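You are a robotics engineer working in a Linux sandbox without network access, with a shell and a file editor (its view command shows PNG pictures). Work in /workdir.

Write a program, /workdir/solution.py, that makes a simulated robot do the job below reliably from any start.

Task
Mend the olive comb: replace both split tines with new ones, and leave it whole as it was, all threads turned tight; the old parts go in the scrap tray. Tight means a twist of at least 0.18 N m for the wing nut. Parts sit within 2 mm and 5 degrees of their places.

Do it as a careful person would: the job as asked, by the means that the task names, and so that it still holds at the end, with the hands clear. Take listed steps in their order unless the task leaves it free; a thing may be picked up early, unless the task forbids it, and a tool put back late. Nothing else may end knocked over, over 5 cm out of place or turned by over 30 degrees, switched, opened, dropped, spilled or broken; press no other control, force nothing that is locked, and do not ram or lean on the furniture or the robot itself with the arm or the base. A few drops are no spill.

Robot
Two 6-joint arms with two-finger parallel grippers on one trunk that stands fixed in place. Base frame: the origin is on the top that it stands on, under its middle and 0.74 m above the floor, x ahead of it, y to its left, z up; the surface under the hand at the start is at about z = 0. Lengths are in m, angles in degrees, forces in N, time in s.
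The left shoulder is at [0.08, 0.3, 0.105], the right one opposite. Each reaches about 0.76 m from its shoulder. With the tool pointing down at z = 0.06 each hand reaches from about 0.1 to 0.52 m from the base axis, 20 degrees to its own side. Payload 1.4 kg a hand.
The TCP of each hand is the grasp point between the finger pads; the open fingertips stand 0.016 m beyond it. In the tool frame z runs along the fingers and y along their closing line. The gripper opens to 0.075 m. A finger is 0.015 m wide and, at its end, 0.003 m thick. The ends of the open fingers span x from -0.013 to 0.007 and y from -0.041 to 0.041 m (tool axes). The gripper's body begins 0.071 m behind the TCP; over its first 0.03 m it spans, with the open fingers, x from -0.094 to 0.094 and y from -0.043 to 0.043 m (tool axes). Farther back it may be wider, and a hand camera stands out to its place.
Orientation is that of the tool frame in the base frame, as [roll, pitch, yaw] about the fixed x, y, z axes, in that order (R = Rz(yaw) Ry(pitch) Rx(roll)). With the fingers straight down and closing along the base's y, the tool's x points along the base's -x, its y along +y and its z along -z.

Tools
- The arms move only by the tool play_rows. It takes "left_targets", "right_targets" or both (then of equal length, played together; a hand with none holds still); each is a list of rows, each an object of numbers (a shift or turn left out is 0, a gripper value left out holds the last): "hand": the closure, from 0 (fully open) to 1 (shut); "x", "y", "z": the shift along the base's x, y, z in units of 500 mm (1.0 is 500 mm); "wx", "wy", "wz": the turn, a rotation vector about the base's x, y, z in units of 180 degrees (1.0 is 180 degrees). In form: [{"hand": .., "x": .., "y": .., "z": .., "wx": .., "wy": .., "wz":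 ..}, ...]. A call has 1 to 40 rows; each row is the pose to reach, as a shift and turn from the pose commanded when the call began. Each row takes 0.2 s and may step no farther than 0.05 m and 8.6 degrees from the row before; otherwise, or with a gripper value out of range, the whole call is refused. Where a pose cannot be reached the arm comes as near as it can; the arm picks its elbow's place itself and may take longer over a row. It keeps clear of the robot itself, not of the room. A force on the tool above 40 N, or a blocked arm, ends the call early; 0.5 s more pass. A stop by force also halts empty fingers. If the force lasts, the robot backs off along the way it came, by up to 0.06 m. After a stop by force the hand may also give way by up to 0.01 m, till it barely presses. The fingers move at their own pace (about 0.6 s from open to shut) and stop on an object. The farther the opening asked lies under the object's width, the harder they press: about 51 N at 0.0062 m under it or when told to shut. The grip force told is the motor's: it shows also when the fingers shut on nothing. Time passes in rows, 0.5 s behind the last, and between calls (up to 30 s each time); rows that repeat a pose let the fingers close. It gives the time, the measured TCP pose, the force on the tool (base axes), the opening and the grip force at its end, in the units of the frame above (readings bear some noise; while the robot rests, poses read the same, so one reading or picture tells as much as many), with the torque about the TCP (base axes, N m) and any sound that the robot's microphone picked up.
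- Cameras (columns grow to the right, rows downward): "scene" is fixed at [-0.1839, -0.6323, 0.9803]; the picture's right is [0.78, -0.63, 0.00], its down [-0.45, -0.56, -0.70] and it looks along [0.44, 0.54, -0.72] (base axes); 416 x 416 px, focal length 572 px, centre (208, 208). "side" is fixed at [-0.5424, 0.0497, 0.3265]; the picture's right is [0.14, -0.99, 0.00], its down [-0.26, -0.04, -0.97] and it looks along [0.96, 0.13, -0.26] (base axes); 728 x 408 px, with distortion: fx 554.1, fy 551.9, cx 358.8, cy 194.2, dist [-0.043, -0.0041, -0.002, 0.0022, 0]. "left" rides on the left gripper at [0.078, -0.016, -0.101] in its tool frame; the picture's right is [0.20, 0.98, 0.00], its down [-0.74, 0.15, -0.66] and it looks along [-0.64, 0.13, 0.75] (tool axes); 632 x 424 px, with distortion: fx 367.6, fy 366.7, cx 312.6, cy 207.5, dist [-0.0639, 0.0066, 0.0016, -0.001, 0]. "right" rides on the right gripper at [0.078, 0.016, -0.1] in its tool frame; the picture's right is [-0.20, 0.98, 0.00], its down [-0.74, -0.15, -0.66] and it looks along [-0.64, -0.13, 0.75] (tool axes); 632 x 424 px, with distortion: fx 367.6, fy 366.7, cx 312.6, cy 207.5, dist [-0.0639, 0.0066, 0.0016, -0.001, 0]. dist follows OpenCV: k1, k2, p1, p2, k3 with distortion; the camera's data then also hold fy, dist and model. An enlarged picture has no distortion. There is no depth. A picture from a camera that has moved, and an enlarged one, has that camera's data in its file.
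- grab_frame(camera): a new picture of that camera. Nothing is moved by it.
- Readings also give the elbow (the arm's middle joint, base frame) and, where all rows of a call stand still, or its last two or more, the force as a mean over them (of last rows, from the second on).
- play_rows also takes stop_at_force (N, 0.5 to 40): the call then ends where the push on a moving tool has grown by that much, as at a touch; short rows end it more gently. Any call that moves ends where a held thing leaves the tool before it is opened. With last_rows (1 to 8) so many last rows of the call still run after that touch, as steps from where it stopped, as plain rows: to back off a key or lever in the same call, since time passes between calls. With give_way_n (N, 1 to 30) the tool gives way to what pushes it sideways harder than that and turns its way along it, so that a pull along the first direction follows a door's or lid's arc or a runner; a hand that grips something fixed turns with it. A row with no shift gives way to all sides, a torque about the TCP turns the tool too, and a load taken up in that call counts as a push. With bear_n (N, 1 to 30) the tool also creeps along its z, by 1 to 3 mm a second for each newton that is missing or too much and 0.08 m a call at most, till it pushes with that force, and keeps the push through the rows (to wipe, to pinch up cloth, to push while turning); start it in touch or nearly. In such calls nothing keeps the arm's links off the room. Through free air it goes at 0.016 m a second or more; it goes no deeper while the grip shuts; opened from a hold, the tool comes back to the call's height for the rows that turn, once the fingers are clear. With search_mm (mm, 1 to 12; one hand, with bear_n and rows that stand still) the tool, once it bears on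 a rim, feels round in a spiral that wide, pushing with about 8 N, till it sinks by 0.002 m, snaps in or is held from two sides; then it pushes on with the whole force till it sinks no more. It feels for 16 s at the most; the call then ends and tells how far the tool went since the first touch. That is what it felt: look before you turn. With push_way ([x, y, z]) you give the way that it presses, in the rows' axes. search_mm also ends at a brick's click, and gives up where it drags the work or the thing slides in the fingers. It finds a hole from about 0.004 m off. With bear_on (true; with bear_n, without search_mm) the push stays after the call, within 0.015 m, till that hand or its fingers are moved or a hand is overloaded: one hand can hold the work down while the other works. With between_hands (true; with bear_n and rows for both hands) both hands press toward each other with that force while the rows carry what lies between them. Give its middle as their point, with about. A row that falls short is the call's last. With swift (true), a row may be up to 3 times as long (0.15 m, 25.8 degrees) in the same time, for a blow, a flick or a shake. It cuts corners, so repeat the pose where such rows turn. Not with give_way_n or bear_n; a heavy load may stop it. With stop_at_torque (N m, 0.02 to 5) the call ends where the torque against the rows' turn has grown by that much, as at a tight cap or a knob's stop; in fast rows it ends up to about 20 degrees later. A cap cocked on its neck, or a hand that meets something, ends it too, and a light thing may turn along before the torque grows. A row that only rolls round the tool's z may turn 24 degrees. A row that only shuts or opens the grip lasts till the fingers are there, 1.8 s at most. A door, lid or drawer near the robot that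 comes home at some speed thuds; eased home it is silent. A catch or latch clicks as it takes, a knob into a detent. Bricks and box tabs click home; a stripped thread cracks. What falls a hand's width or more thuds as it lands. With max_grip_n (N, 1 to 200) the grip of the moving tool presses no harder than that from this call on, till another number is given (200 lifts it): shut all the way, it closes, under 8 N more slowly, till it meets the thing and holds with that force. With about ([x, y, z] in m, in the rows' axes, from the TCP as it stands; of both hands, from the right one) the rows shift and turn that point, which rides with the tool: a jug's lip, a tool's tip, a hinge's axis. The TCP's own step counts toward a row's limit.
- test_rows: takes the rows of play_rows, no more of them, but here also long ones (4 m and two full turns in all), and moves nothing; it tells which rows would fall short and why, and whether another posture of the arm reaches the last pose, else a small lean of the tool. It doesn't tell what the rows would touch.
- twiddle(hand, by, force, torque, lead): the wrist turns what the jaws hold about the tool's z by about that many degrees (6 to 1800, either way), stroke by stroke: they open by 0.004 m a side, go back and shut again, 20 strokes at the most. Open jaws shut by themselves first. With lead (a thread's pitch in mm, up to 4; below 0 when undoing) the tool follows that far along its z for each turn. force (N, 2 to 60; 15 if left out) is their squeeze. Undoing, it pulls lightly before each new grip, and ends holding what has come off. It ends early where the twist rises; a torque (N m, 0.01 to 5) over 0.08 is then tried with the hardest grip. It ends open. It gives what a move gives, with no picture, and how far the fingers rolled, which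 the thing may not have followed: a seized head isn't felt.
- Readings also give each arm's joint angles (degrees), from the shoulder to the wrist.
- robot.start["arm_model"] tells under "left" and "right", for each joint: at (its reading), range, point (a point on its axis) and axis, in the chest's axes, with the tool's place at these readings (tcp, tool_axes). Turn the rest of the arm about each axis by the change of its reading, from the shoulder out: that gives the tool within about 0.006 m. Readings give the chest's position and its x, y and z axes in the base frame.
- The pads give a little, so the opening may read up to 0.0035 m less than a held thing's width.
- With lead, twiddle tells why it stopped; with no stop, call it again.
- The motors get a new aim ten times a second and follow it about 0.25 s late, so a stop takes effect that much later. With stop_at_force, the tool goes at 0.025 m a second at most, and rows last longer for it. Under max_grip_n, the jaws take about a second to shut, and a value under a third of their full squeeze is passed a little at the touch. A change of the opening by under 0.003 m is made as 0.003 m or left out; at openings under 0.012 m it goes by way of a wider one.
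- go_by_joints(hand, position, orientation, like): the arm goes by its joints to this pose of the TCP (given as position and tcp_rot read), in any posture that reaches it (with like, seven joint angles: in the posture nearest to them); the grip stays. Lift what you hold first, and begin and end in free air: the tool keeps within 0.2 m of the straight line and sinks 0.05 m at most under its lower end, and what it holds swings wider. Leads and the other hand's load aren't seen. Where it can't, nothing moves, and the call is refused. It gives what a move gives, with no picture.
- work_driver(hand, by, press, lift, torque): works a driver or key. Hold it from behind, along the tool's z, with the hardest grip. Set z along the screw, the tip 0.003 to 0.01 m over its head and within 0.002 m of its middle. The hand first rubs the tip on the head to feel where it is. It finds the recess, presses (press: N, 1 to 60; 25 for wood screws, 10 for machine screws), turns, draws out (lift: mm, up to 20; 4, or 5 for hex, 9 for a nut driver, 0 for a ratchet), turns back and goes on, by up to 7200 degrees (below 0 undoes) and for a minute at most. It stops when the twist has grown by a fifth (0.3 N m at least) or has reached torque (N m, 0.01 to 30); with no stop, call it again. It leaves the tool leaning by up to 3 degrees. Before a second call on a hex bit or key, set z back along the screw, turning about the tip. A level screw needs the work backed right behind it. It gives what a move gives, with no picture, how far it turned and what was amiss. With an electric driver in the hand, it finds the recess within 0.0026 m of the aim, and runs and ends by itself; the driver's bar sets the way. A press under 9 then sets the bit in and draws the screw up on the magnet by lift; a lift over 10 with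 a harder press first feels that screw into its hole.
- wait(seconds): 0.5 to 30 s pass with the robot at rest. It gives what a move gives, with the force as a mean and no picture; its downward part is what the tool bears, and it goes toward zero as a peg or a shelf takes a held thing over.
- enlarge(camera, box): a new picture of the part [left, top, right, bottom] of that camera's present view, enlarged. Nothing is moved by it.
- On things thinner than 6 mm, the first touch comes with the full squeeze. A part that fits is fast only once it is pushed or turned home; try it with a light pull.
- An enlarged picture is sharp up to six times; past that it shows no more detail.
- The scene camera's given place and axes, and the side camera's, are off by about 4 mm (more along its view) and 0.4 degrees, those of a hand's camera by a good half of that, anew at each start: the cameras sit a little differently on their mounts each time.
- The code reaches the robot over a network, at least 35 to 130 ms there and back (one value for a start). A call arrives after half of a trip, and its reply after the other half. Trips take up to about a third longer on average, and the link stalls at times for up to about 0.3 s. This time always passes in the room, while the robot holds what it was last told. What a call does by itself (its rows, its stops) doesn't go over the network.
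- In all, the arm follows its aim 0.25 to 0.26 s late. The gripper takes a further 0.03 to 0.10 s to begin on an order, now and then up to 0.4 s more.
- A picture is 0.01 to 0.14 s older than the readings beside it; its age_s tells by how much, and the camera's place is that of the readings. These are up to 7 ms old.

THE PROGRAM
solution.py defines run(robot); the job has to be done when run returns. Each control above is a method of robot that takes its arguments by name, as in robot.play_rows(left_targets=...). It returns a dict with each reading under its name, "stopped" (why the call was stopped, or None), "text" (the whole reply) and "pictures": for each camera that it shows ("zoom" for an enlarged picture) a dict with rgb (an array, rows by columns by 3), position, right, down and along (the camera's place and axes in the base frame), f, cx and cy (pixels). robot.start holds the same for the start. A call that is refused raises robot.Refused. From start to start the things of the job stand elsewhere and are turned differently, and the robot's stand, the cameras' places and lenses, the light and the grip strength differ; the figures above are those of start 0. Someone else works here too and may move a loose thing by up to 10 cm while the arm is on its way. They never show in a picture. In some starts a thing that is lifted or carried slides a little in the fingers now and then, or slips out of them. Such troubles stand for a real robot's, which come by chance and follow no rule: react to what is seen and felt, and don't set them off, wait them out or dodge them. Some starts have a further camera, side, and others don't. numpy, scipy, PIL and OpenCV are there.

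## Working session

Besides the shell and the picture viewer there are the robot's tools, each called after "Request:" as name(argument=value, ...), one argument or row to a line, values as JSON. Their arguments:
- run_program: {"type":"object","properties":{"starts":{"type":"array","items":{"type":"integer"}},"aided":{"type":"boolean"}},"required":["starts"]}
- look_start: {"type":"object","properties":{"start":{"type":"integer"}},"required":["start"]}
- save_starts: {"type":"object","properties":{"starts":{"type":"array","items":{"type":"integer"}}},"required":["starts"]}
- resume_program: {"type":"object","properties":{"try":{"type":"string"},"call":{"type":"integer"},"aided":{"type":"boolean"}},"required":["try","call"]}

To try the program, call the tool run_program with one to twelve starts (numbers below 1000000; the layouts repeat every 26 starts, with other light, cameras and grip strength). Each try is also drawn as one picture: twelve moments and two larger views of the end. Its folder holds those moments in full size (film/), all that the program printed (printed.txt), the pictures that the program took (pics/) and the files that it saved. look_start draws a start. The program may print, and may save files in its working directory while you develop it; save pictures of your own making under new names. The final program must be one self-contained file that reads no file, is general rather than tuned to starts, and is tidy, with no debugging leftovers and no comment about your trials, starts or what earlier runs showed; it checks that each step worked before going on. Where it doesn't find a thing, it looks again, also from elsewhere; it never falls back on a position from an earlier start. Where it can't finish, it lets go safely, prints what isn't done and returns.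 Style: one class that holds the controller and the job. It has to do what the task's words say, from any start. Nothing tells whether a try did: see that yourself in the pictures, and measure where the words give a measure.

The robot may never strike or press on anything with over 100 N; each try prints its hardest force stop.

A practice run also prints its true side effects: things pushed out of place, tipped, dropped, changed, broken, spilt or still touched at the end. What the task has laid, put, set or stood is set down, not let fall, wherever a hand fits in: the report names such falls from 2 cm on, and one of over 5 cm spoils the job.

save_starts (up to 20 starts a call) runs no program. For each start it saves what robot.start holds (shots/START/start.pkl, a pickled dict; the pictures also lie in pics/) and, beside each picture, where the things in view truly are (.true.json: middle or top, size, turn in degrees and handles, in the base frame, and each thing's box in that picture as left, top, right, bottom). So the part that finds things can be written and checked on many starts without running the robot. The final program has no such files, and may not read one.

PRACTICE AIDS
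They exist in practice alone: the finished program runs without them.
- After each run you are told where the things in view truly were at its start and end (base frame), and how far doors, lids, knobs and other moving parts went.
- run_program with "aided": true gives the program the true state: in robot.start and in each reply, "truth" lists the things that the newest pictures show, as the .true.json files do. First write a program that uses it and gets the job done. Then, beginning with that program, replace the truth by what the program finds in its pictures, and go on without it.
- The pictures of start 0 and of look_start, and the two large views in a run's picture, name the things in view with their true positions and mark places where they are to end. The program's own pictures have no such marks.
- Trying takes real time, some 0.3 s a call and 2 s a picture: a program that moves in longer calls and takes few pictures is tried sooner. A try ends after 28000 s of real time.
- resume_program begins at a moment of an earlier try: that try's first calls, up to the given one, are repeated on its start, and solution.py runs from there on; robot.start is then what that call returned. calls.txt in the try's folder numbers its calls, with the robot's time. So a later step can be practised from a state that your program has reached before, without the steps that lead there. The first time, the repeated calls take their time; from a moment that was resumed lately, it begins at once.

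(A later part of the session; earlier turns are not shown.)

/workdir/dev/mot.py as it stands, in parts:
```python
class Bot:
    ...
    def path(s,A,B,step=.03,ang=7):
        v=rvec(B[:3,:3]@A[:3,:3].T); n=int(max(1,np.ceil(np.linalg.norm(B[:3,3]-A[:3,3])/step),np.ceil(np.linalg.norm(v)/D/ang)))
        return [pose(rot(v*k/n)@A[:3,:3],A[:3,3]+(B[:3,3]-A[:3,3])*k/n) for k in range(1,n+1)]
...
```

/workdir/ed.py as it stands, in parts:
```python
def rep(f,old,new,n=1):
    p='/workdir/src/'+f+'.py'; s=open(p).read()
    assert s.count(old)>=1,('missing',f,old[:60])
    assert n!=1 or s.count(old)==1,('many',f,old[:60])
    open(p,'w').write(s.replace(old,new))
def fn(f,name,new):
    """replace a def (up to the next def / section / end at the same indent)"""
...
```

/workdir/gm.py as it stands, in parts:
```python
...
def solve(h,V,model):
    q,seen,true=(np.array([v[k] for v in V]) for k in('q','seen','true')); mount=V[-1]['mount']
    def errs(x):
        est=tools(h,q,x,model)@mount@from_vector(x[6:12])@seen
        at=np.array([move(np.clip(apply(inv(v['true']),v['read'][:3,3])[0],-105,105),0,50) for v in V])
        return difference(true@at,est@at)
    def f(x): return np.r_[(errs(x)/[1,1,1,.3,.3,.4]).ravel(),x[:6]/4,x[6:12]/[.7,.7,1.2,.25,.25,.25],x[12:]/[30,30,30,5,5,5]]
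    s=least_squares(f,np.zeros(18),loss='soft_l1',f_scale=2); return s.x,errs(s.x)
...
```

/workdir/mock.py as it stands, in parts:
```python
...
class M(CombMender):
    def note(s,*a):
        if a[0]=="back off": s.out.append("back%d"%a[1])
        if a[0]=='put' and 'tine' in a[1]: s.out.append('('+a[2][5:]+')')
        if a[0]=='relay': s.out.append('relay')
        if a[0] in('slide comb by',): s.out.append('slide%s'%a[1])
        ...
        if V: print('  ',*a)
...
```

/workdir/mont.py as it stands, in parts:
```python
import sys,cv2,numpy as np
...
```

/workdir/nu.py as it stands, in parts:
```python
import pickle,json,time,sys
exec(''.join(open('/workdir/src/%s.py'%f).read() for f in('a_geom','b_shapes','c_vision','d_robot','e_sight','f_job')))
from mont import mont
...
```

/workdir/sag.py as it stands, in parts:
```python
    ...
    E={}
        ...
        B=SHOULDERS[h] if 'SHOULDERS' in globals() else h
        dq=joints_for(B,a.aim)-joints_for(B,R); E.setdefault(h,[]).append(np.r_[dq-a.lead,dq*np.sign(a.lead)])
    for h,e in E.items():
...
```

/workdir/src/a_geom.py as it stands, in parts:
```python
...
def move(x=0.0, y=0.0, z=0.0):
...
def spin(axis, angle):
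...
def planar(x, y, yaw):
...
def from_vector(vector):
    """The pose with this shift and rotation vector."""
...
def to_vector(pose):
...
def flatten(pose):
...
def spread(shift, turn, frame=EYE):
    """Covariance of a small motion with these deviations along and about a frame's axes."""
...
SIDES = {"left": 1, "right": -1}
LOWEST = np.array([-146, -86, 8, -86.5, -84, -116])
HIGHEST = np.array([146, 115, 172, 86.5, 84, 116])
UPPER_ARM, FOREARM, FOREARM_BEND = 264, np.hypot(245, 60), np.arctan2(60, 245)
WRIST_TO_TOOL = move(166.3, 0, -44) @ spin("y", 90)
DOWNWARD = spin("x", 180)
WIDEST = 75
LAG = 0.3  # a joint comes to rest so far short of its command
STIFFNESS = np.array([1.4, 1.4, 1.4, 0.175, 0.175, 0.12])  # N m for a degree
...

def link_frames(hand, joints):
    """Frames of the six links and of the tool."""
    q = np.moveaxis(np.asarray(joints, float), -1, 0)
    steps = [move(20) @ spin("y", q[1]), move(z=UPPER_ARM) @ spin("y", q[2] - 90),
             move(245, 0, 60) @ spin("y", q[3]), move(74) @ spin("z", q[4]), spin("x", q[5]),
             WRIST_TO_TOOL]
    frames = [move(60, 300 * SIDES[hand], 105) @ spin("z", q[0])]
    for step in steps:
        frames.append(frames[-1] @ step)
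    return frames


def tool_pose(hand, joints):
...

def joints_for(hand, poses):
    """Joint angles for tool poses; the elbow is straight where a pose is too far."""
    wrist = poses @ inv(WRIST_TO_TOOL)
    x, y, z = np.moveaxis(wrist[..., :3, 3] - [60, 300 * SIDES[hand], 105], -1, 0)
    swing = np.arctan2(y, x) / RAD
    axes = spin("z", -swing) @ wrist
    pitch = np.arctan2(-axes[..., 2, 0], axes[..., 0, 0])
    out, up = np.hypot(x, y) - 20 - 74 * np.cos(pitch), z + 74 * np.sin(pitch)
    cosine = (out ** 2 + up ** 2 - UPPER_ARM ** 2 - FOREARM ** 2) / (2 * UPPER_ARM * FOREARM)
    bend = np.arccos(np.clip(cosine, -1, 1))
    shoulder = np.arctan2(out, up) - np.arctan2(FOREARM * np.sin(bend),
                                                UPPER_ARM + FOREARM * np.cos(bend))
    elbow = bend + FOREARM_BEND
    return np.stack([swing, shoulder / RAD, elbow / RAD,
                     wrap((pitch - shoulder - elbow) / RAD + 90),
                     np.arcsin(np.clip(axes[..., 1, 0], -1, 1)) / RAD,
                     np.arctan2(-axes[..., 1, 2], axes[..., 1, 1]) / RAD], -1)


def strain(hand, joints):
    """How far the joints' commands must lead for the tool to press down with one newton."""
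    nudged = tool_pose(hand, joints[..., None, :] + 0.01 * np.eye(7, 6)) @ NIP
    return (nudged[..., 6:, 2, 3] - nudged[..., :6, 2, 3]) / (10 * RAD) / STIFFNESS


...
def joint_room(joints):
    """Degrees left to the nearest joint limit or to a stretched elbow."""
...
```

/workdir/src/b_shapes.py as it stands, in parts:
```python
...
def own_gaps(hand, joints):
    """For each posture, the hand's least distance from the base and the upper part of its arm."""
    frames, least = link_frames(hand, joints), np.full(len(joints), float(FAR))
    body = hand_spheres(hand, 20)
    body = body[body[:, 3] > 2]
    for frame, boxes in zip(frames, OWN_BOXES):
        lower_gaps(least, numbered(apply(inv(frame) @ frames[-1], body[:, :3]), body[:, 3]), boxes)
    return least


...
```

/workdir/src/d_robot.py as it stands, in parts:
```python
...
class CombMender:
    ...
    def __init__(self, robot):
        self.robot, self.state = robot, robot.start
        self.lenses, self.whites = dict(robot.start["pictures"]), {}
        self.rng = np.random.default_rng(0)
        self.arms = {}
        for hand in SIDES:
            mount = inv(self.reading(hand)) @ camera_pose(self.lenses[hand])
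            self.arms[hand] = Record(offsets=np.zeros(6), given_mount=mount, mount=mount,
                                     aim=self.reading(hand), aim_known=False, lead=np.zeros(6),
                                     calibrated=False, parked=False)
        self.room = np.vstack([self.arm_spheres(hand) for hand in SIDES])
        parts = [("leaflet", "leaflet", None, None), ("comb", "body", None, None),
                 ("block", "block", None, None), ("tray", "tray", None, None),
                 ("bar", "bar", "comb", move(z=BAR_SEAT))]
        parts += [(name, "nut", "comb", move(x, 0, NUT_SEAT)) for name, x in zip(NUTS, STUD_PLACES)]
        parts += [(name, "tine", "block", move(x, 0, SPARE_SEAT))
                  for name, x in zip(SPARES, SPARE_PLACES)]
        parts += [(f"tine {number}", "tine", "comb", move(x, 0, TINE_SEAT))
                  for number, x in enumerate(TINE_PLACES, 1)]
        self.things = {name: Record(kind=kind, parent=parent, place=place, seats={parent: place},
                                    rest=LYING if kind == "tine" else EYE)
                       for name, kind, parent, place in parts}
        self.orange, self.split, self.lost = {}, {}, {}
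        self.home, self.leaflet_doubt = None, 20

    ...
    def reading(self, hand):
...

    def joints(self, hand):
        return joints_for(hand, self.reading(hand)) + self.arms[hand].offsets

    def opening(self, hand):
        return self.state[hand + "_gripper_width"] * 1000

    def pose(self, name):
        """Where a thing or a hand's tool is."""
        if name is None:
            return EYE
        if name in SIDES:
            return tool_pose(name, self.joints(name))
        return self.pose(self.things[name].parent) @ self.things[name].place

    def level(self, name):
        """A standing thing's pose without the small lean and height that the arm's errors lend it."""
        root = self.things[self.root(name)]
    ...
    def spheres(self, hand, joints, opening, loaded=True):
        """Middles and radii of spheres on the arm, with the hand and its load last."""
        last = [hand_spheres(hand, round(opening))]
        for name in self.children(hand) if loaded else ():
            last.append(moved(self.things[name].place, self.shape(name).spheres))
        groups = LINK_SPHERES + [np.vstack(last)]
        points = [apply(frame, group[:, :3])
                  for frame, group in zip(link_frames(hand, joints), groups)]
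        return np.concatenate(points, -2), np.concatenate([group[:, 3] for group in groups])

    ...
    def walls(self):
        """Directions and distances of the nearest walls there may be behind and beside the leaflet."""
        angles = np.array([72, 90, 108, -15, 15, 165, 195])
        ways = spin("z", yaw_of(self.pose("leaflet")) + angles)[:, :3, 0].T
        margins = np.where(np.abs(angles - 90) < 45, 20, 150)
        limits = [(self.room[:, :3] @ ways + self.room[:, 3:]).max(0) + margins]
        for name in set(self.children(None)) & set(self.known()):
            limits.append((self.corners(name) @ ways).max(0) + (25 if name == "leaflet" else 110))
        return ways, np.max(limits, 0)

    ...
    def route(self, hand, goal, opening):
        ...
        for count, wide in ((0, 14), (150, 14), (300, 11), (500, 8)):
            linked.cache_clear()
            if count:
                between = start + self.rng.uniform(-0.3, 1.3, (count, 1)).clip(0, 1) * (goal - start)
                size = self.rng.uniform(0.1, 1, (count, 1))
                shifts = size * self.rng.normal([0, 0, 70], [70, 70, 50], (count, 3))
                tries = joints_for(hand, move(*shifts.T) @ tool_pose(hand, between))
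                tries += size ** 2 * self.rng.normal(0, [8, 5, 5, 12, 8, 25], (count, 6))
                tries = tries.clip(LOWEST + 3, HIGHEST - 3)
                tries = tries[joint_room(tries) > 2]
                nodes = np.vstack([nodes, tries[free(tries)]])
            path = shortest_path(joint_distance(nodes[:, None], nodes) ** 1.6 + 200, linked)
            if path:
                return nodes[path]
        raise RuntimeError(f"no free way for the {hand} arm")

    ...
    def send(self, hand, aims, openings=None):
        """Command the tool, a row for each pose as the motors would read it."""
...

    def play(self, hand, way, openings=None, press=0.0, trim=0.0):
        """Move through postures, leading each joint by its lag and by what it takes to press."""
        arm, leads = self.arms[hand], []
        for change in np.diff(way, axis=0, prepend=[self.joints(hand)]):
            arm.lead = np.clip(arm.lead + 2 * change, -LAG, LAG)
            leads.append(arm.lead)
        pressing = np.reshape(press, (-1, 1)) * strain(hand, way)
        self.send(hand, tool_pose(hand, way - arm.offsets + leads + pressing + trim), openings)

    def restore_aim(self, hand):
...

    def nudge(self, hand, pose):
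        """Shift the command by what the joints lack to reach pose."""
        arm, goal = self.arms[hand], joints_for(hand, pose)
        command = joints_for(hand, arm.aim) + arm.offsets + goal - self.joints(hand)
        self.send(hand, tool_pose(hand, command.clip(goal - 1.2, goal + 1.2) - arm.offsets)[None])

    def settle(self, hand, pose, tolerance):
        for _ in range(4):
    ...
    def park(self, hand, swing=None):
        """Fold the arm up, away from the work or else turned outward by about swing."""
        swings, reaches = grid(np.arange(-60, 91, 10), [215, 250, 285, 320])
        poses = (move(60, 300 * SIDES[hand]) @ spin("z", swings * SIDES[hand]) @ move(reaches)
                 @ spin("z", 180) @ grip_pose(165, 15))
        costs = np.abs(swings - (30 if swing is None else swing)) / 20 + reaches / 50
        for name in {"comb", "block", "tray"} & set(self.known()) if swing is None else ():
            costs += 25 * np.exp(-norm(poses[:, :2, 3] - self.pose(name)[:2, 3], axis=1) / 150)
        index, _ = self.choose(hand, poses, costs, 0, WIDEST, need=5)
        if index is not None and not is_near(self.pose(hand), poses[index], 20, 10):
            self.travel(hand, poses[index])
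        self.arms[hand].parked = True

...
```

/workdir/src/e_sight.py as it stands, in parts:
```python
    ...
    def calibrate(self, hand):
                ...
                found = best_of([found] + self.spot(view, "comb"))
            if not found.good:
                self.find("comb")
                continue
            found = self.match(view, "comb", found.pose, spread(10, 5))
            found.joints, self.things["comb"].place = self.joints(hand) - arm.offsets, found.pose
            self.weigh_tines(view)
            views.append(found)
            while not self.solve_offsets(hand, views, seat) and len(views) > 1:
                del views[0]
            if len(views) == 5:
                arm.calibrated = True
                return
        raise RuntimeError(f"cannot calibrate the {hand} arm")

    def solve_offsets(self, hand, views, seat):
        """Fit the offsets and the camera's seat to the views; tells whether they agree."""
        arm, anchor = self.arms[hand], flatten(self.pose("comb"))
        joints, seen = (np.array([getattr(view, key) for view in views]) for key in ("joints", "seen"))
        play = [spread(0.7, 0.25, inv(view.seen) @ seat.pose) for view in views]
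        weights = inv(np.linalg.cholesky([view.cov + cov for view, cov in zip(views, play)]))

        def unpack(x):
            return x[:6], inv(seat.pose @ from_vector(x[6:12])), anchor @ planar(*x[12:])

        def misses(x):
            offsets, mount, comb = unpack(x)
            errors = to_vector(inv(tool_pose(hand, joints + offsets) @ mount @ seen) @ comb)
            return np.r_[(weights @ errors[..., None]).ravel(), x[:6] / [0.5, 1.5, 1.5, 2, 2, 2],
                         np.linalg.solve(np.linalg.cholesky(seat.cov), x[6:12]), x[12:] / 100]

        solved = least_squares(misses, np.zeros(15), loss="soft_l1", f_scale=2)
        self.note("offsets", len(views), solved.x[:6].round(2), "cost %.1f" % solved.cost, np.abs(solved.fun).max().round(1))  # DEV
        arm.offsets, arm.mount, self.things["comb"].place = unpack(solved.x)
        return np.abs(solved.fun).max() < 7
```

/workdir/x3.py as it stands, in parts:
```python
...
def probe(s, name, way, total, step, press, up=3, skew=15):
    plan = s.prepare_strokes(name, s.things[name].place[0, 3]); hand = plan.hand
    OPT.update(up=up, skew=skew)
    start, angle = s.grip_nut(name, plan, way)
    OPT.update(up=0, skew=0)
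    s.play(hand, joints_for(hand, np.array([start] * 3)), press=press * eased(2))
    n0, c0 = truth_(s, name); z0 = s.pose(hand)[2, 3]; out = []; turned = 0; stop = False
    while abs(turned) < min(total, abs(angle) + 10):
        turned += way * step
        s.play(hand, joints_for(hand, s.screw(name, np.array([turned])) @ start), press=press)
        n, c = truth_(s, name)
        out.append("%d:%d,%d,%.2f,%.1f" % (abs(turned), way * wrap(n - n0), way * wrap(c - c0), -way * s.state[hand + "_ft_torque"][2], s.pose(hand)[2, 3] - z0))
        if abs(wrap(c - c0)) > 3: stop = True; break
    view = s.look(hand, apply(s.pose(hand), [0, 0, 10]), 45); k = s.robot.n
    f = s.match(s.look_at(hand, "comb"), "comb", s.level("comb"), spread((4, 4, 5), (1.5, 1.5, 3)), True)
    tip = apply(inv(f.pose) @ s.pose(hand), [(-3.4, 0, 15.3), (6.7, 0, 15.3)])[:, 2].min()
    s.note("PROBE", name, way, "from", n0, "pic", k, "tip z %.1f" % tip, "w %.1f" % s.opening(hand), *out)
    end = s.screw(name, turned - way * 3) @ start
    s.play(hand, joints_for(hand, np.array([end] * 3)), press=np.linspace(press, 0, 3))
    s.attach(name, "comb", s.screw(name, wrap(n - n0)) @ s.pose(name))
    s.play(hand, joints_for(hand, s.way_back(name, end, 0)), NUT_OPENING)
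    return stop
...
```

```bash
cd /workdir && sed -e "s/E.setdefault(h,\[\]).append(np.r_\[dq-a.lead,dq\*np.sign(a.lead)\])/E.setdefault(h,[]).append(np.where(np.abs(a.lead)>.29,dq*np.sign(a.lead),np.nan))/" -e "s/e=np.array(e); print.*/e=np.array(e); print(d[-11:],h[0],len(e),'lag',np.nanmedian(e,0).round(2),'90%',np.nanquantile(e,.9,0).round(2)) if len(e)>9 else 0/" sag.py > sag2.py; python3 sag2.py '032*'; python3 sag2.py '028*'
```

```text
032_start52 l 144 lag [0.3  0.52 0.45 0.27 0.25 0.33] 90% [0.49 0.95 0.81 0.68 0.54 0.66]
032_start54 l 30 lag [0.17 0.46 0.44 0.23 0.42 0.33] 90% [0.33 0.82 1.13 0.71 0.64 0.7 ]
032_start54 r 13 lag [ 0.24  0.49  0.18 -0.03  0.5   0.19] 90% [0.27 0.6  0.49 0.28 0.59 0.34]
032_start55 l 136 lag [0.17 0.53 0.45 0.19 0.25 0.27] 90% [0.43 0.83 0.78 0.59 0.51 0.54]
032_start60 l 165 lag [0.19 0.48 0.42 0.3  0.35 0.23] 90% [0.39 0.92 0.92 0.7  0.54 0.45]
032_start61 l 143 lag [0.24 0.51 0.4  0.22 0.32 0.28] 90% [0.38 0.92 0.89 0.61 0.66 0.67]
032_start62 l 158 lag [0.15 0.45 0.34 0.25 0.36 0.27] 90% [0.29 0.8  0.99 0.75 0.66 0.53]
032_start64 l 146 lag [0.24 0.51 0.35 0.2  0.32 0.32] 90% [0.42 0.97 0.88 0.65 0.57 0.62]
032_start71 r 67 lag [0.29 0.63 0.56 0.43 0.44 0.23] 90% [0.51 1.49 3.98 1.12 1.25 0.98]
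032_start71 l 99 lag [0.22 0.41 0.41 0.24 0.43 0.33] 90% [0.43 0.97 1.1  0.95 0.73 0.6 ]
028_start27 l 91 lag [0.19 0.34 0.43 0.22 0.26 0.21] 90% [0.34 0.6  0.75 0.56 0.48 0.4 ]
028_start27 r 48 lag [0.16 0.48 0.47 0.27 0.34 0.35] 90% [0.42 0.68 0.82 0.66 0.68 0.57]
028_start31 l 173 lag [0.27 0.64 0.49 0.53 0.56 0.23] 90% [0.49 5.62 5.68 7.31 4.45 0.53]
028_start32 r 144 lag [0.17 0.58 0.43 0.26 0.34 0.29] 90% [0.31 1.   0.95 0.68 0.55 0.53]
028_start33 l 128 lag [0.17 0.44 0.42 0.3  0.26 0.25] 90% [0.37 0.74 0.72 0.64 0.53 0.51]
028_start37 r 10 lag [ 0.54  0.22  0.01  0.2  -0.09  0.19] 90% [ 0.54  0.41  0.11  0.2  -0.09  0.19]
028_start37 l 16 lag [0.14 0.49 0.07 0.29 0.54 0.51] 90% [0.49 1.   0.83 0.55 0.58 0.81]
028_start40 l 136 lag [0.2  0.52 0.31 0.26 0.3  0.25] 90% [0.38 0.84 0.92 0.64 0.63 0.46]
028_start40 r 21 lag [0.09 0.82 0.27 0.15 0.32 0.22] 90% [0.23 1.01 1.1  1.   0.66 0.44]
028_start42 r 144 lag [0.23 0.47 0.37 0.23 0.35 0.4 ] 90% [0.54 0.74 0.73 0.48 0.62 0.64]
028_start47 l 129 lag [0.13 0.27 0.43 0.39 0.32 0.32] 90% [0.4  0.63 0.81 0.67 0.79 0.76]
```

```bash
cd /workdir && cp -r src src_032 && cat mock.py; cat mockall.sh; cat ed.py; python3 - <<'E'
from nu import *
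print(joints_for('left',move(60,300)@move(280,0,130)@spin('z',180)@DOWNWARD))
E
grep -n "joints_for\|tool_pose\|link_frames\|joint_room\|strain(\|self.room" src/*.py | wc -l
```

```text
from nu import *
import traceback
class Fake:
    class Refused(Exception): pass
    def __init__(s,st):
        s.start=pickle.load(open(f'/workdir/shots/{st}/start.pkl','rb')); s.st=dict(s.start); s.t=0; s.cmd={}; s.worst=(99,)
    def set(s,h,T):
        s.cmd[h]=T; s.st=dict(s.st); s.st[h+'_position']=T[:3,3]/1000; s.st[h+'_tcp_rot']=Rotation.from_matrix(T[:3,:3]).as_euler('xyz',True); s.st.update(stopped=None,text='',time_s=s.t)
    def go_by_joints(s,hand,position,orientation,like): s.t+=1; s.set(hand,s.m.reading(hand)); return s.st
    def play_rows(s,swift=False,**k):
        (key,rows),=k.items(); h=key.split('_')[0]; C=s.cmd[h]; P=[C]
        for r in rows:
            T=from_vector([0,0,0,r['wx']*180,r['wy']*180,r['wz']*180])@C; T[:3,3]=C[:3,3]+500*np.array([r['x'],r['y'],r['z']]); d=difference(P[-1],T); P.append(T)
            if norm(d[:3])>(150 if swift else 50) or norm(d[3:])>(25.8 if swift else 8.6): raise Exception('step too long %s'%d)
            if 'hand' in r: s.st[h+'_gripper_width']=(1-r['hand'])*.075 or s.shut
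        q=joints_for(h,np.array(P[1:])); room=joint_room(q).min()
        if room<-1.2: print('   LIMIT',s.m.title,room.round(1),q[joint_room(q).argmin()])
        s.t+=.2*len(rows)+.6; s.set(h,P[-1]); return s.st
class M(CombMender):
    def note(s,*a):
        if a[0]=="back off": s.out.append("back%d"%a[1])
        if a[0]=='put' and 'tine' in a[1]: s.out.append('('+a[2][5:]+')')
        if a[0]=='relay': s.out.append('relay')
        if a[0] in('slide comb by',): s.out.append('slide%s'%a[1])
        if a[0]=='strokes': s.out.append('%s%d:%s'%(a[2][0],a[3],a[5][6:]))
        if a[0]=='pick': s.out.append('%s/%s'%(a[2][0],a[3].split()[3]))
        if V: print('  ',*a)
    def checkpoint(s,t): s.title=t
    def keep(s,v): pass
    def find(s,*n):
        for k,T in truth(s.n).items(): s.things[k].place=T
    def calibrate(s,h):
        av=[]
        for i in range(5): s.travel(h,s.viewpoint(h,s.landmarks('comb'),75,av),75); av.append(s.joints(h))
        s.arms[h].calibrated=True; s.orange={'tine 2':[0],'tine 5':[0],'tine 1':[1]}
    def see(s,h,n): return 1
    def see_held(s,h): pass
    def nut_on_stud(s,v,n): return 1
    def grips(s,h,n): s.robot.shut=np.mean(HANDLING[s.things[n].kind].widths)/1000+.001; s.grip(h,0); return 1
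    def slide_comb(s,g): s.robot.shut=.047; CombMender.slide_comb(s,g)
    def comes_off(s,h,n,p):
        if s.things[n].place[2,3]>49.5: s.attach(n,h,s.pose(n)); s.slide(h,move(z=11)@p); return True
    def tighten(s,h,n,st,a):
        s.turn(h,n,st,a,180); return s.things[n].place[2,3]<41.7
    def plug_in(s,h,place): s.slide(h,s.tool_for(h,s.pose('comb')@place)); return 1
    slip_on=plug_in
    def sits(s,h,n): return 1
    def hover(s,h,p,t): s.slide(h,s.tool_for(h,s.pose('comb')@p)); return 0
    def route(s,h,g,o):
        try: return CombMender.route(s,h,g,o)
        except RuntimeError:
            e=np.array([s.joints(h),g]); print('   ROUTE',s.title,e,s.clearance(h,e,o),s.clearance(h,e,o,(),False),tool_pose(h,e)[:,:3,3],o); pickle.dump((s.things,s.arms,s.state,h,g,o),open('/tmp/route.pkl','wb')); raise
    def choose(s,h,P,c,*a,**k):
        r=CombMender.choose(s,h,P,c,*a,**k)
        if r[0] is None and V and sys._getframe(1).f_code.co_name=='bring':
            q=joints_for(h,P); ok=joint_room(q)>1.5; print('   bring',len(P),ok.sum(),np.sort(s.clearance(h,q[ok],a[1],(),False))[-5:] if ok.any() else '')
        return r
    def park(s,h,*a):
        CombMender.park(s,h,*a)
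        if V or len(s.out)<1: s.out.append('P%s%s'%(h[0],s.pose(h)[:2,3].round().astype(int)))
    def trouble(s):
        s.nr+=1
        if V: print(traceback.format_exc()[-0:].count('line'))
        if s.nr>3: print(s.n,*s.out,'FAILED',s.title); sys.exit()
V='v' in sys.argv
for n in ([int(a) for a in sys.argv[1:] if a!='v'] or range(26)):
    r=Fake(n); m=r.m=M(r); m.n=n; m.out=[]; m.nr=0; t0=time.time(); m.mend()
    print(n,*m.out,'sim %.0f cpu %.0f'%(r.t,time.time()-t0),flush=True)
cd /workdir; for s in ${@:-$(seq 0 25)}; do echo $s; done | xargs -P2 -I{} sh -c 'OMP_NUM_THREADS=1 timeout 250 python3 mock.py {} > /tmp/mock_{}.txt 2>&1 || echo "{} timeout/crash" >> /tmp/mock_{}.txt'
for s in ${@:-$(seq 0 25)}; do grep -v "^The comb" /tmp/mock_$s.txt | uniq | tail -4| cut -c1-200; done
def rep(f,old,new,n=1):
    p='/workdir/src/'+f+'.py'; s=open(p).read()
    assert s.count(old)>=1,('missing',f,old[:60])
    assert n!=1 or s.count(old)==1,('many',f,old[:60])
    open(p,'w').write(s.replace(old,new))
def fn(f,name,new):
    """replace a def (up to the next def / section / end at the same indent)"""
    import re
    p='/workdir/src/'+f+'.py'; s=open(p).read()
    m=re.search(r'^( *)def '+name+r'\(',s,re.M); assert m,('missing',f,name)
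    ind=m.group(1); e=re.compile(r'\n+(?=^ {0,%d}[^ \n)])'%len(ind),re.M).search(s,m.end())
    end=e.start() if e else len(s.rstrip('\n'))
    a=m.start()
    if not new.strip(): s=s[:a].rstrip('\n')+s[end:]
    else: s=s[:a]+new.strip('\n')+s[end:]
    open(p,'w').write(s)
[ 0.   11.32 90.97 77.7   0.    0.  ]
50
```

```bash
cd /workdir && cat > /tmp/e1.py <<'E'
import sys,re; sys.path.insert(0,'/workdir')
from ed import *
# ---- kinematics with a base
rep('a_geom','''LOWEST = np.array([-146, -86, 8, -86.5, -84, -116])
HIGHEST = np.array([146, 115, 172, 86.5, 84, 116])
''','''BASES = {hand: np.array([60.0, 300 * side, 105]) for hand, side in SIDES.items()}
LOWEST = np.array([-146, -87, 8, -87.6, -84, -117])
HIGHEST = np.array([146, 117, 173, 87.6, 84, 117])
HOME = np.array([0, 10, 90, 80, 0, 0])
''')
rep('a_geom','LAG = 0.3  # a joint comes to rest so far short of its command','LAG = np.array([0.2, 0.45, 0.4, 0.27, 0.3, 0.3])  # a joint stops so far short of its command')
rep('a_geom','def link_frames(hand, joints):','def link_frames(base, joints):')
rep('a_geom','frames = [move(60, 300 * SIDES[hand], 105) @ spin("z", q[0])]','frames = [move(*base) @ spin("z", q[0])]')
fn('a_geom','tool_pose','''
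def forward(base, joints):
    return link_frames(base, joints)[-1]
''')
rep('a_geom','def joints_for(hand, poses):','def inverse(base, poses):')
rep('a_geom','wrist[..., :3, 3] - [60, 300 * SIDES[hand], 105]','wrist[..., :3, 3] - base')
rep('a_geom','def strain(hand, joints):','''def true_base(hand, offsets):
    """The base of an arm whose joints are off, but whose tool is read truly in the home posture."""
    read, turned = forward(BASES[hand], [HOME, HOME + offsets])[:, :3, 3]
    return BASES[hand] + read - turned


def strain(joints):''')
rep('a_geom','nudged = tool_pose(hand, joints[','nudged = forward(np.zeros(3), joints[')
rep('b_shapes','link_frames(hand, joints), np.full','link_frames(BASES[hand], joints), np.full')
rep('d_robot','''            self.arms[hand] = Record(offsets=np.zeros(6), given_mount=mount, mount=mount,
                                     aim=self.reading(hand), aim_known=False, lead=np.zeros(6),
                                     calibrated=False, parked=False)
        self.room =''','''            self.arms[hand] = Record(offsets=np.zeros(6), base=BASES[hand], given_mount=mount,
                                     mount=mount, aim=self.reading(hand), aim_known=False,
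                                     lead=np.zeros(6), calibrated=False, parked=False)
        self.free_space =''')
rep('d_robot','(self.room[:, :3] @ ways + self.room[:, 3:])','(self.free_space[:, :3] @ ways + self.free_space[:, 3:])')
fn('d_robot','joints','''
    def joints(self, hand):
        return inverse(BASES[hand], self.reading(hand)) + self.arms[hand].offsets

    def posture(self, hand, poses):
        return inverse(self.arms[hand].base, poses)

    def tool(self, hand, joints):
        return forward(self.arms[hand].base, joints)

    def room(self, hand, joints):
        return joint_room(joints - self.arms[hand].offsets)

    def reach(self, hand, poses):
        return self.room(hand, self.posture(hand, poses))
''')
rep('d_robot','zip(link_frames(hand, joints), groups)','zip(link_frames(self.arms[hand].base, joints), groups)')
rep('d_robot','''        pressing = np.reshape(press, (-1, 1)) * strain(hand, way)
        self.send(hand, tool_pose(hand, way - arm.offsets + leads + pressing + trim), openings)
''','''        self.command(hand, way + leads + np.reshape(press, (-1, 1)) * strain(way) + trim, openings)

    def follow(self, hand, poses, openings=None, press=0.0, trim=0.0):
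        self.play(hand, self.posture(hand, np.asarray(poses)), openings, press, trim)
''')
rep('d_robot','''    def play(self, hand, way,''','''    def command(self, hand, joints, openings=None):
        motors = (joints - self.arms[hand].offsets).clip(LOWEST, HIGHEST)
        self.send(hand, forward(BASES[hand], motors), openings)

    def play(self, hand, way,''')
fn('d_robot','nudge','''
    def nudge(self, hand, pose):
        """Shift the command by what the joints lack to reach pose."""
        aim, goal = inverse(BASES[hand], self.arms[hand].aim), self.posture(hand, pose)
        lead = aim - inverse(BASES[hand], self.reading(hand))
        self.command(hand, goal + lead.clip(-1.5, 1.5)[None])
''')
rep('d_robot','tries = tries.clip(LOWEST + 3, HIGHEST - 3)','tries = tries.clip(LOWEST + 6, HIGHEST - 6)')
rep('d_robot','poses = (move(60, 300 * SIDES[hand]) @ spin','poses = (move(*BASES[hand][:2]) @ spin')
# ---- calibration
fn('e_sight','solve_offsets','''
    def solve_offsets(self, hand, views, seat):
        """Fit the offsets and the camera's seat to the views; tells whether they agree."""
        arm, anchor = self.arms[hand], flatten(self.pose("comb"))
        joints = np.array([view.joints for view in views])
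        seen = np.array([view.seen for view in views])
        play = [spread(0.7, 0.25, inv(view.seen) @ seat.pose) for view in views]
        weights = inv(np.linalg.cholesky([view.cov + cov for view, cov in zip(views, play)]))
        usual = np.array([0.5, 0.6, 0.7, 2.5, 1.5, 2.7, 1.5, 100, 100, 100])

        def unpack(x):
            base = true_base(hand, x[:6]) + [0, 0, x[6]]
            return x[:6], base, anchor @ planar(*x[7:10]), inv(seat.pose @ from_vector(x[10:]))

        def misses(x):
            offsets, base, comb, mount = unpack(x)
            errors = to_vector(inv(forward(base, joints + offsets) @ mount @ seen) @ comb)
            return np.r_[(weights @ errors[..., None]).ravel(), x[:10] / usual,
                         np.linalg.solve(np.linalg.cholesky(seat.cov), x[10:])]

        solved = least_squares(misses, np.zeros(16), loss="soft_l1", f_scale=2)
        self.note("offsets", len(views), solved.x[:7].round(2), "cost %.1f" % solved.cost, np.abs(solved.fun).max().round(1))  # DEV
        arm.offsets, arm.base, self.things["comb"].place, arm.mount = unpack(solved.x)
        return np.abs(solved.fun).max() < 7
''')
for f in ('d_robot','e_sight','f_job'):
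    p='/workdir/src/'+f+'.py'; s=open(p).read()
    s=re.sub(r'joint_room\(joints_for\(hand, ((?:[^()]|\((?:[^()]|\([^()]*\))*\))*)\)\)',r'self.reach(hand, \1)',s)
    s=re.sub(r'self\.play\(((?:plan\.)?hand), joints_for\((?:plan\.)?hand, ((?:[^()]|\((?:[^()]|\([^()]*\))*\))*)\)',r'self.follow(\1, \2',s)
    s=s.replace('joints_for(hand,','self.posture(hand,').replace('tool_pose(hand,','self.tool(hand,').replace('tool_pose(name,','self.tool(name,')
    s=re.sub(r'joint_room\((joints|tries)\)',r'self.room(hand, \1)',s)
    open(p,'w').write(s)
E
python3 /tmp/e1.py && grep -n "joints_for\|tool_pose\|joint_room\|strain(\|self.reach(\|self.follow(\|self.room(" src/[def]*.py
```

```text
src/d_robot.py:76:        return joint_room(joints - self.arms[hand].offsets)
src/d_robot.py:79:        return self.room(hand, self.posture(hand, poses))
src/d_robot.py:185:        room = self.room(hand, joints).min(0)
src/d_robot.py:224:                tries = tries[self.room(hand, tries) > 2]
src/d_robot.py:265:        self.command(hand, way + leads + np.reshape(press, (-1, 1)) * strain(way) + trim, openings)
src/d_robot.py:290:            way.append(tries[(gaps + 10 * self.room(hand, tries).clip(max=0)).argmax()])
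src/d_robot.py:302:        self.follow(hand, line(self.pose(hand), pose, step), trim=trim)
src/d_robot.py:322:        reached = np.cumprod(self.reach(hand, poses) > -2).sum()
src/e_sight.py:204:        good = (self.room(hand, joints) > 2) & (poses[:, 2, 3] > 120)
src/f_job.py:42:                kept[np.flatnonzero(self.reach(hand, poses @ grip) > 3)[:900]] = True
src/f_job.py:86:            if self.reach(hand, np.array([target, above])).min() < -0.5:
src/f_job.py:257:            self.follow(hand, way, press=3)
src/f_job.py:269:        pressing = joints[0] - self.arms[hand].offsets + HOLD_DOWN * strain(hand, joints[0])
src/f_job.py:270:        turning = np.min([self.room(hand, joints).min(0) - 1.5, joint_room(pressing) + 4,
src/f_job.py:317:                reached = self.reach(hand, lifts @ target) > 2
src/f_job.py:330:        self.follow(hand, way_down, NUT_OPENING)
src/f_job.py:352:        self.follow(hand, way, openings, press)
src/f_job.py:383:        self.follow(hand, np.array([start] * 3), press=HOLD_DOWN * eased(2))
src/f_job.py:389:            self.follow(hand, way, press=HOLD_DOWN)
src/f_job.py:397:        self.follow(hand, np.array([end] * 3), press=np.linspace(HOLD_DOWN, 0, 3))
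src/f_job.py:399:        self.follow(hand, self.way_back(name, end, 0 if tight else 180), NUT_OPENING)
src/f_job.py:422:            self.follow(plan.hand, self.way_back(name, end, -180), NUT_OPENING)
src/f_job.py:439:                return self.follow(hand, self.way_back(name, end, 180), NUT_OPENING)
src/f_job.py:472:            costs = np.where(self.room(hand, joints).min(0) > 2, 0 if self.arms[hand].calibrated else 5, np.inf)
src/f_job.py:492:        self.follow(hand, move(z=1) @ way @ plan.grip)
```

```bash
cd /workdir && wc -l src/*.py && cat src/a_geom.py
```

```text
   261 src/a_geom.py
   203 src/b_shapes.py
   292 src/c_vision.py
   345 src/d_robot.py
   288 src/e_sight.py
   653 src/f_job.py
  2042 total
"""Mend the olive comb: nuts off, keeper bar off, swap the split tines, bar on, nuts tight.

Lengths are in millimetres and angles in degrees; poses are 4 x 4 matrices, and most helpers
take whole arrays of them. Things are found by matching solid models to the pictures, and every
motion is planned against those models.
"""
from functools import lru_cache
from types import SimpleNamespace as Record

import cv2
import numpy as np
from numpy.linalg import inv, norm
from scipy.optimize import least_squares
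from scipy.sparse.csgraph import dijkstra
from scipy.spatial import Delaunay
from scipy.spatial.transform import Rotation

# ---------------------------------------------------------------------------------- geometry

RAD = np.pi / 180
EYE = np.eye(4)


def move(x=0.0, y=0.0, z=0.0):
    shift = np.stack(np.broadcast_arrays(x, y, z), -1)
    pose = np.tile(EYE, shift.shape[:-1] + (1, 1))
    pose[..., :3, 3] = shift
    return pose


def spin(axis, angle):
    i, j = {"x": (1, 2), "y": (2, 0), "z": (0, 1)}[axis]
    pose = np.tile(EYE, np.shape(angle) + (1, 1))
    pose[..., i, i] = pose[..., j, j] = np.cos(np.radians(angle))
    pose[..., j, i] = np.sin(np.radians(angle))
    pose[..., i, j] = -pose[..., j, i]
    return pose


def planar(x, y, yaw):
    return move(x, y) @ spin("z", yaw)


def from_vector(vector):
    """The pose with this shift and rotation vector."""
    vector = np.asarray(vector, float)
    pose = move(*vector[..., :3].T)
    pose[..., :3, :3] = Rotation.from_rotvec(vector[..., 3:] * RAD).as_matrix()
    return pose


def to_vector(pose):
    turn = Rotation.from_matrix(pose[..., :3, :3]).as_rotvec() / RAD
    return np.concatenate([pose[..., :3, 3], turn], -1)


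def difference(start, end):
    """Shift and rotation vector, in base axes, from one pose to another."""
    vector = to_vector(end @ inv(start))
    vector[..., :3] = end[..., :3, 3] - start[..., :3, 3]
    return vector


def eased(steps):
    """Shares of a way that is so many steps long, with half a step at either end."""
    count = max(int(np.ceil(steps)), 1)
    return np.minimum((np.arange(count + 1) + 0.5) / count, 1)


def line(start, end, step=20.0, turn=7.0):
    """Poses along the straight way to end, at most so far apart."""
    way = difference(start, end)
    parts = from_vector(eased(max(norm(way[:3]) / step, norm(way[3:]) / turn))[:, None] * way)
    parts[:, :3, :3] = parts[:, :3, :3] @ start[:3, :3]
    parts[:, :3, 3] += start[:3, 3]
    return parts


def is_near(start, end, shift, turn):
    way = difference(start, end)
    return norm(way[:3]) < shift and norm(way[3:]) < turn


def apply(pose, points):
    """Points (rows) taken through one pose or through each of many."""
    points = np.asarray(points, float)
    shift = pose[..., :3, 3] if points.ndim == 1 else pose[..., None, :3, 3]
    return points @ np.swapaxes(pose[..., :3, :3], -1, -2) + shift


def wrap(angle, period=360):
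    return (angle + period / 2) % period - period / 2


def yaw_of(pose):
    return np.arctan2(pose[..., 1, 0], pose[..., 0, 0]) / RAD


def lean_of(pose):
    return np.arccos(np.clip(pose[..., 2, 2], -1, 1)) / RAD


def flatten(pose):
    return planar(pose[0, 3], pose[1, 3], yaw_of(pose))


def grid(*axes):
    """Every combination of the values given, as one flat array for each."""
    return [values.ravel().astype(float) for values in np.meshgrid(*axes, indexing="ij")]


def shortest_path(lengths, linked):
    """Nodes on a way from node 0 to node 1, testing only the links that it would use."""
    for _ in range(70):
        totals, before = dijkstra(lengths, indices=0, return_predecessors=True)
        if not np.isfinite(totals[1]):
            break
        path = [1]
        while path[0]:
            path.insert(0, before[path[0]])
        blocked = [(i, j) for i, j in zip(path, path[1:]) if not linked(i, j)]
        if not blocked:
            short = [0]
            while short[-1] != 1:
                short.append(next(j for j in path[::-1] if linked(short[-1], j)))
            return short
        for i, j in blocked:
            lengths[i, j] = lengths[j, i] = np.inf
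    return None


def spread(shift, turn, frame=EYE):
    """Covariance of a small motion with these deviations along and about a frame's axes."""
    axes = frame[:3, :3]
    lever = np.cross(np.eye(3), frame[:3, 3]) @ axes * RAD
    carry = np.block([[axes, lever], [np.zeros((3, 3)), axes]])
    deviation = np.r_[np.broadcast_to(shift, 3), np.broadcast_to(turn, 3)]
    return carry @ np.diag(deviation ** 2.0) @ carry.T


# -------------------------------------------------------------------------------------- arms

SIDES = {"left": 1, "right": -1}
BASES = {hand: np.array([60.0, 300 * side, 105]) for hand, side in SIDES.items()}
LOWEST = np.array([-146, -87, 8, -87.6, -84, -117])
HIGHEST = np.array([146, 117, 173, 87.6, 84, 117])
HOME = np.array([0, 10, 90, 80, 0, 0])
UPPER_ARM, FOREARM, FOREARM_BEND = 264, np.hypot(245, 60), np.arctan2(60, 245)
WRIST_TO_TOOL = move(166.3, 0, -44) @ spin("y", 90)
DOWNWARD = spin("x", 180)
WIDEST = 75
LAG = np.array([0.2, 0.45, 0.4, 0.27, 0.3, 0.3])  # a joint stops so far short of its command
STIFFNESS = np.array([1.4, 1.4, 1.4, 0.175, 0.175, 0.12])  # N m for a degree
NIP = move(1, 0, 10)  # the point between the fingertips at which parts are held


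def link_frames(base, joints):
    """Frames of the six links and of the tool."""
    q = np.moveaxis(np.asarray(joints, float), -1, 0)
    steps = [move(20) @ spin("y", q[1]), move(z=UPPER_ARM) @ spin("y", q[2] - 90),
             move(245, 0, 60) @ spin("y", q[3]), move(74) @ spin("z", q[4]), spin("x", q[5]),
             WRIST_TO_TOOL]
    frames = [move(*base) @ spin("z", q[0])]
    for step in steps:
        frames.append(frames[-1] @ step)
    return frames


def forward(base, joints):
    return link_frames(base, joints)[-1]


def inverse(base, poses):
    """Joint angles for tool poses; the elbow is straight where a pose is too far."""
    wrist = poses @ inv(WRIST_TO_TOOL)
    x, y, z = np.moveaxis(wrist[..., :3, 3] - base, -1, 0)
    swing = np.arctan2(y, x) / RAD
    axes = spin("z", -swing) @ wrist
    pitch = np.arctan2(-axes[..., 2, 0], axes[..., 0, 0])
    out, up = np.hypot(x, y) - 20 - 74 * np.cos(pitch), z + 74 * np.sin(pitch)
    cosine = (out ** 2 + up ** 2 - UPPER_ARM ** 2 - FOREARM ** 2) / (2 * UPPER_ARM * FOREARM)
    bend = np.arccos(np.clip(cosine, -1, 1))
    shoulder = np.arctan2(out, up) - np.arctan2(FOREARM * np.sin(bend),
                                                UPPER_ARM + FOREARM * np.cos(bend))
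    elbow = bend + FOREARM_BEND
    return np.stack([swing, shoulder / RAD, elbow / RAD,
                     wrap((pitch - shoulder - elbow) / RAD + 90),
                     np.arcsin(np.clip(axes[..., 1, 0], -1, 1)) / RAD,
                     np.arctan2(-axes[..., 1, 2], axes[..., 1, 1]) / RAD], -1)


def true_base(hand, offsets):
    """The base of an arm whose joints are off, but whose tool is read truly in the home posture."""
    read, turned = forward(BASES[hand], [HOME, HOME + offsets])[:, :3, 3]
    return BASES[hand] + read - turned


def strain(joints):
    """How far the joints' commands must lead for the tool to press down with one newton."""
    nudged = forward(np.zeros(3), joints[..., None, :] + 0.01 * np.eye(7, 6)) @ NIP
    return (nudged[..., 6:, 2, 3] - nudged[..., :6, 2, 3]) / (10 * RAD) / STIFFNESS


def grip_pose(height, tilt):
    """The tool holding an upright part at this height, with the camera's side lowered by tilt."""
    return move(z=height) @ spin("y", tilt) @ DOWNWARD @ inv(NIP)


def joint_room(joints):
    """Degrees left to the nearest joint limit or to a stretched elbow."""
    room = np.minimum(joints - LOWEST, HIGHEST - joints).min(-1)
    return np.minimum(room, joints[..., 2] - 28)


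def joint_distance(a, b):
    """Rough length of the hand's way between two postures."""
    return norm((a - b) * [6, 6, 5, 3.5, 3, 1.5], axis=-1)


def joint_line(a, b, step):
    steps = max(joint_distance(a, b), 3 * np.abs(b - a)[3:].sum(), 3 * abs((b - a)[1:4].sum()))
    return a + eased(steps / step)[:, None] * (b - a)


def beads(start, end, radius, count):
    return np.c_[np.linspace(start, end, count), np.full(count, radius)]


# Spheres (x, y, z, radius) that cover each link, in its own frame.
LINK_SPHERES = [
    beads((0, 0, -70), (20, 0, 0), 48, 3),
    beads((0, 0, 45), (0, 0, 220), 37, 6),
    np.vstack([[(0, 0, 0, 50), (20, 0, 55, 50)], beads((70, 0, 60), (205, 0, 60), 36, 5)]),
    np.array([(0, 0, 0, 45), (45, 0, 35, 38)]),
    np.array([(0, 0, 60, 45), (0, 0, 0, 38)]),
    beads((26, 0, 0), (60, 0, 0), 37, 2),
]
# Sections of a finger in the tool frame: z, back x, front x, inner and outer distance from the pad.
FINGER_SECTIONS = np.array([
    (-45.7, -53.2, 6.9, 2.8, 21.6), (-13.3, -30.3, 7.0, 0.9, 8.0), (-3.3, -21.1, 6.6, 0.25, 6.2),
    (13.7, -5.6, 6.6, 0.0, 3.2), (15.3, -3.4, 6.7, 0.0, 2.6)])


@lru_cache
def hand_spheres(hand, opening):
    """Points on the fingers and spheres on their slides, the palm and the camera."""
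    finger = []
    for z in np.linspace(-45.7, 15.3, 15):
        back, front, inner, outer = (np.interp(z, FINGER_SECTIONS[:, 0], FINGER_SECTIONS[:, k])
                                     for k in range(1, 5))
        finger += [(x, outer, z, 0) for x in np.linspace(back, front, int(front - back) // 8 + 2)]
        finger += [(x, y, z, 0) for x in (back, front) for y in (inner, (inner + outer) / 2)]
    finger += [(x, y, -58 if x < -62 else -53, 6) for x in range(-88, 3, 10) for y in (8, 20)]
    finger = np.array(finger) + [0, opening / 2, 0, 0]
    palm = np.stack(grid(np.linspace(-82, -4, 6), np.linspace(-33, 33, 5), [-79], [12]), -1)
    side = -SIDES[hand]
    camera = np.vstack([beads((0, 8 * side, -122), (66, 16 * side, -122), 9, 6),
                        [(87, 18 * side, -111, 26)]])
    return np.vstack([finger, finger * [1, -1, 1, 1], palm, camera])
```

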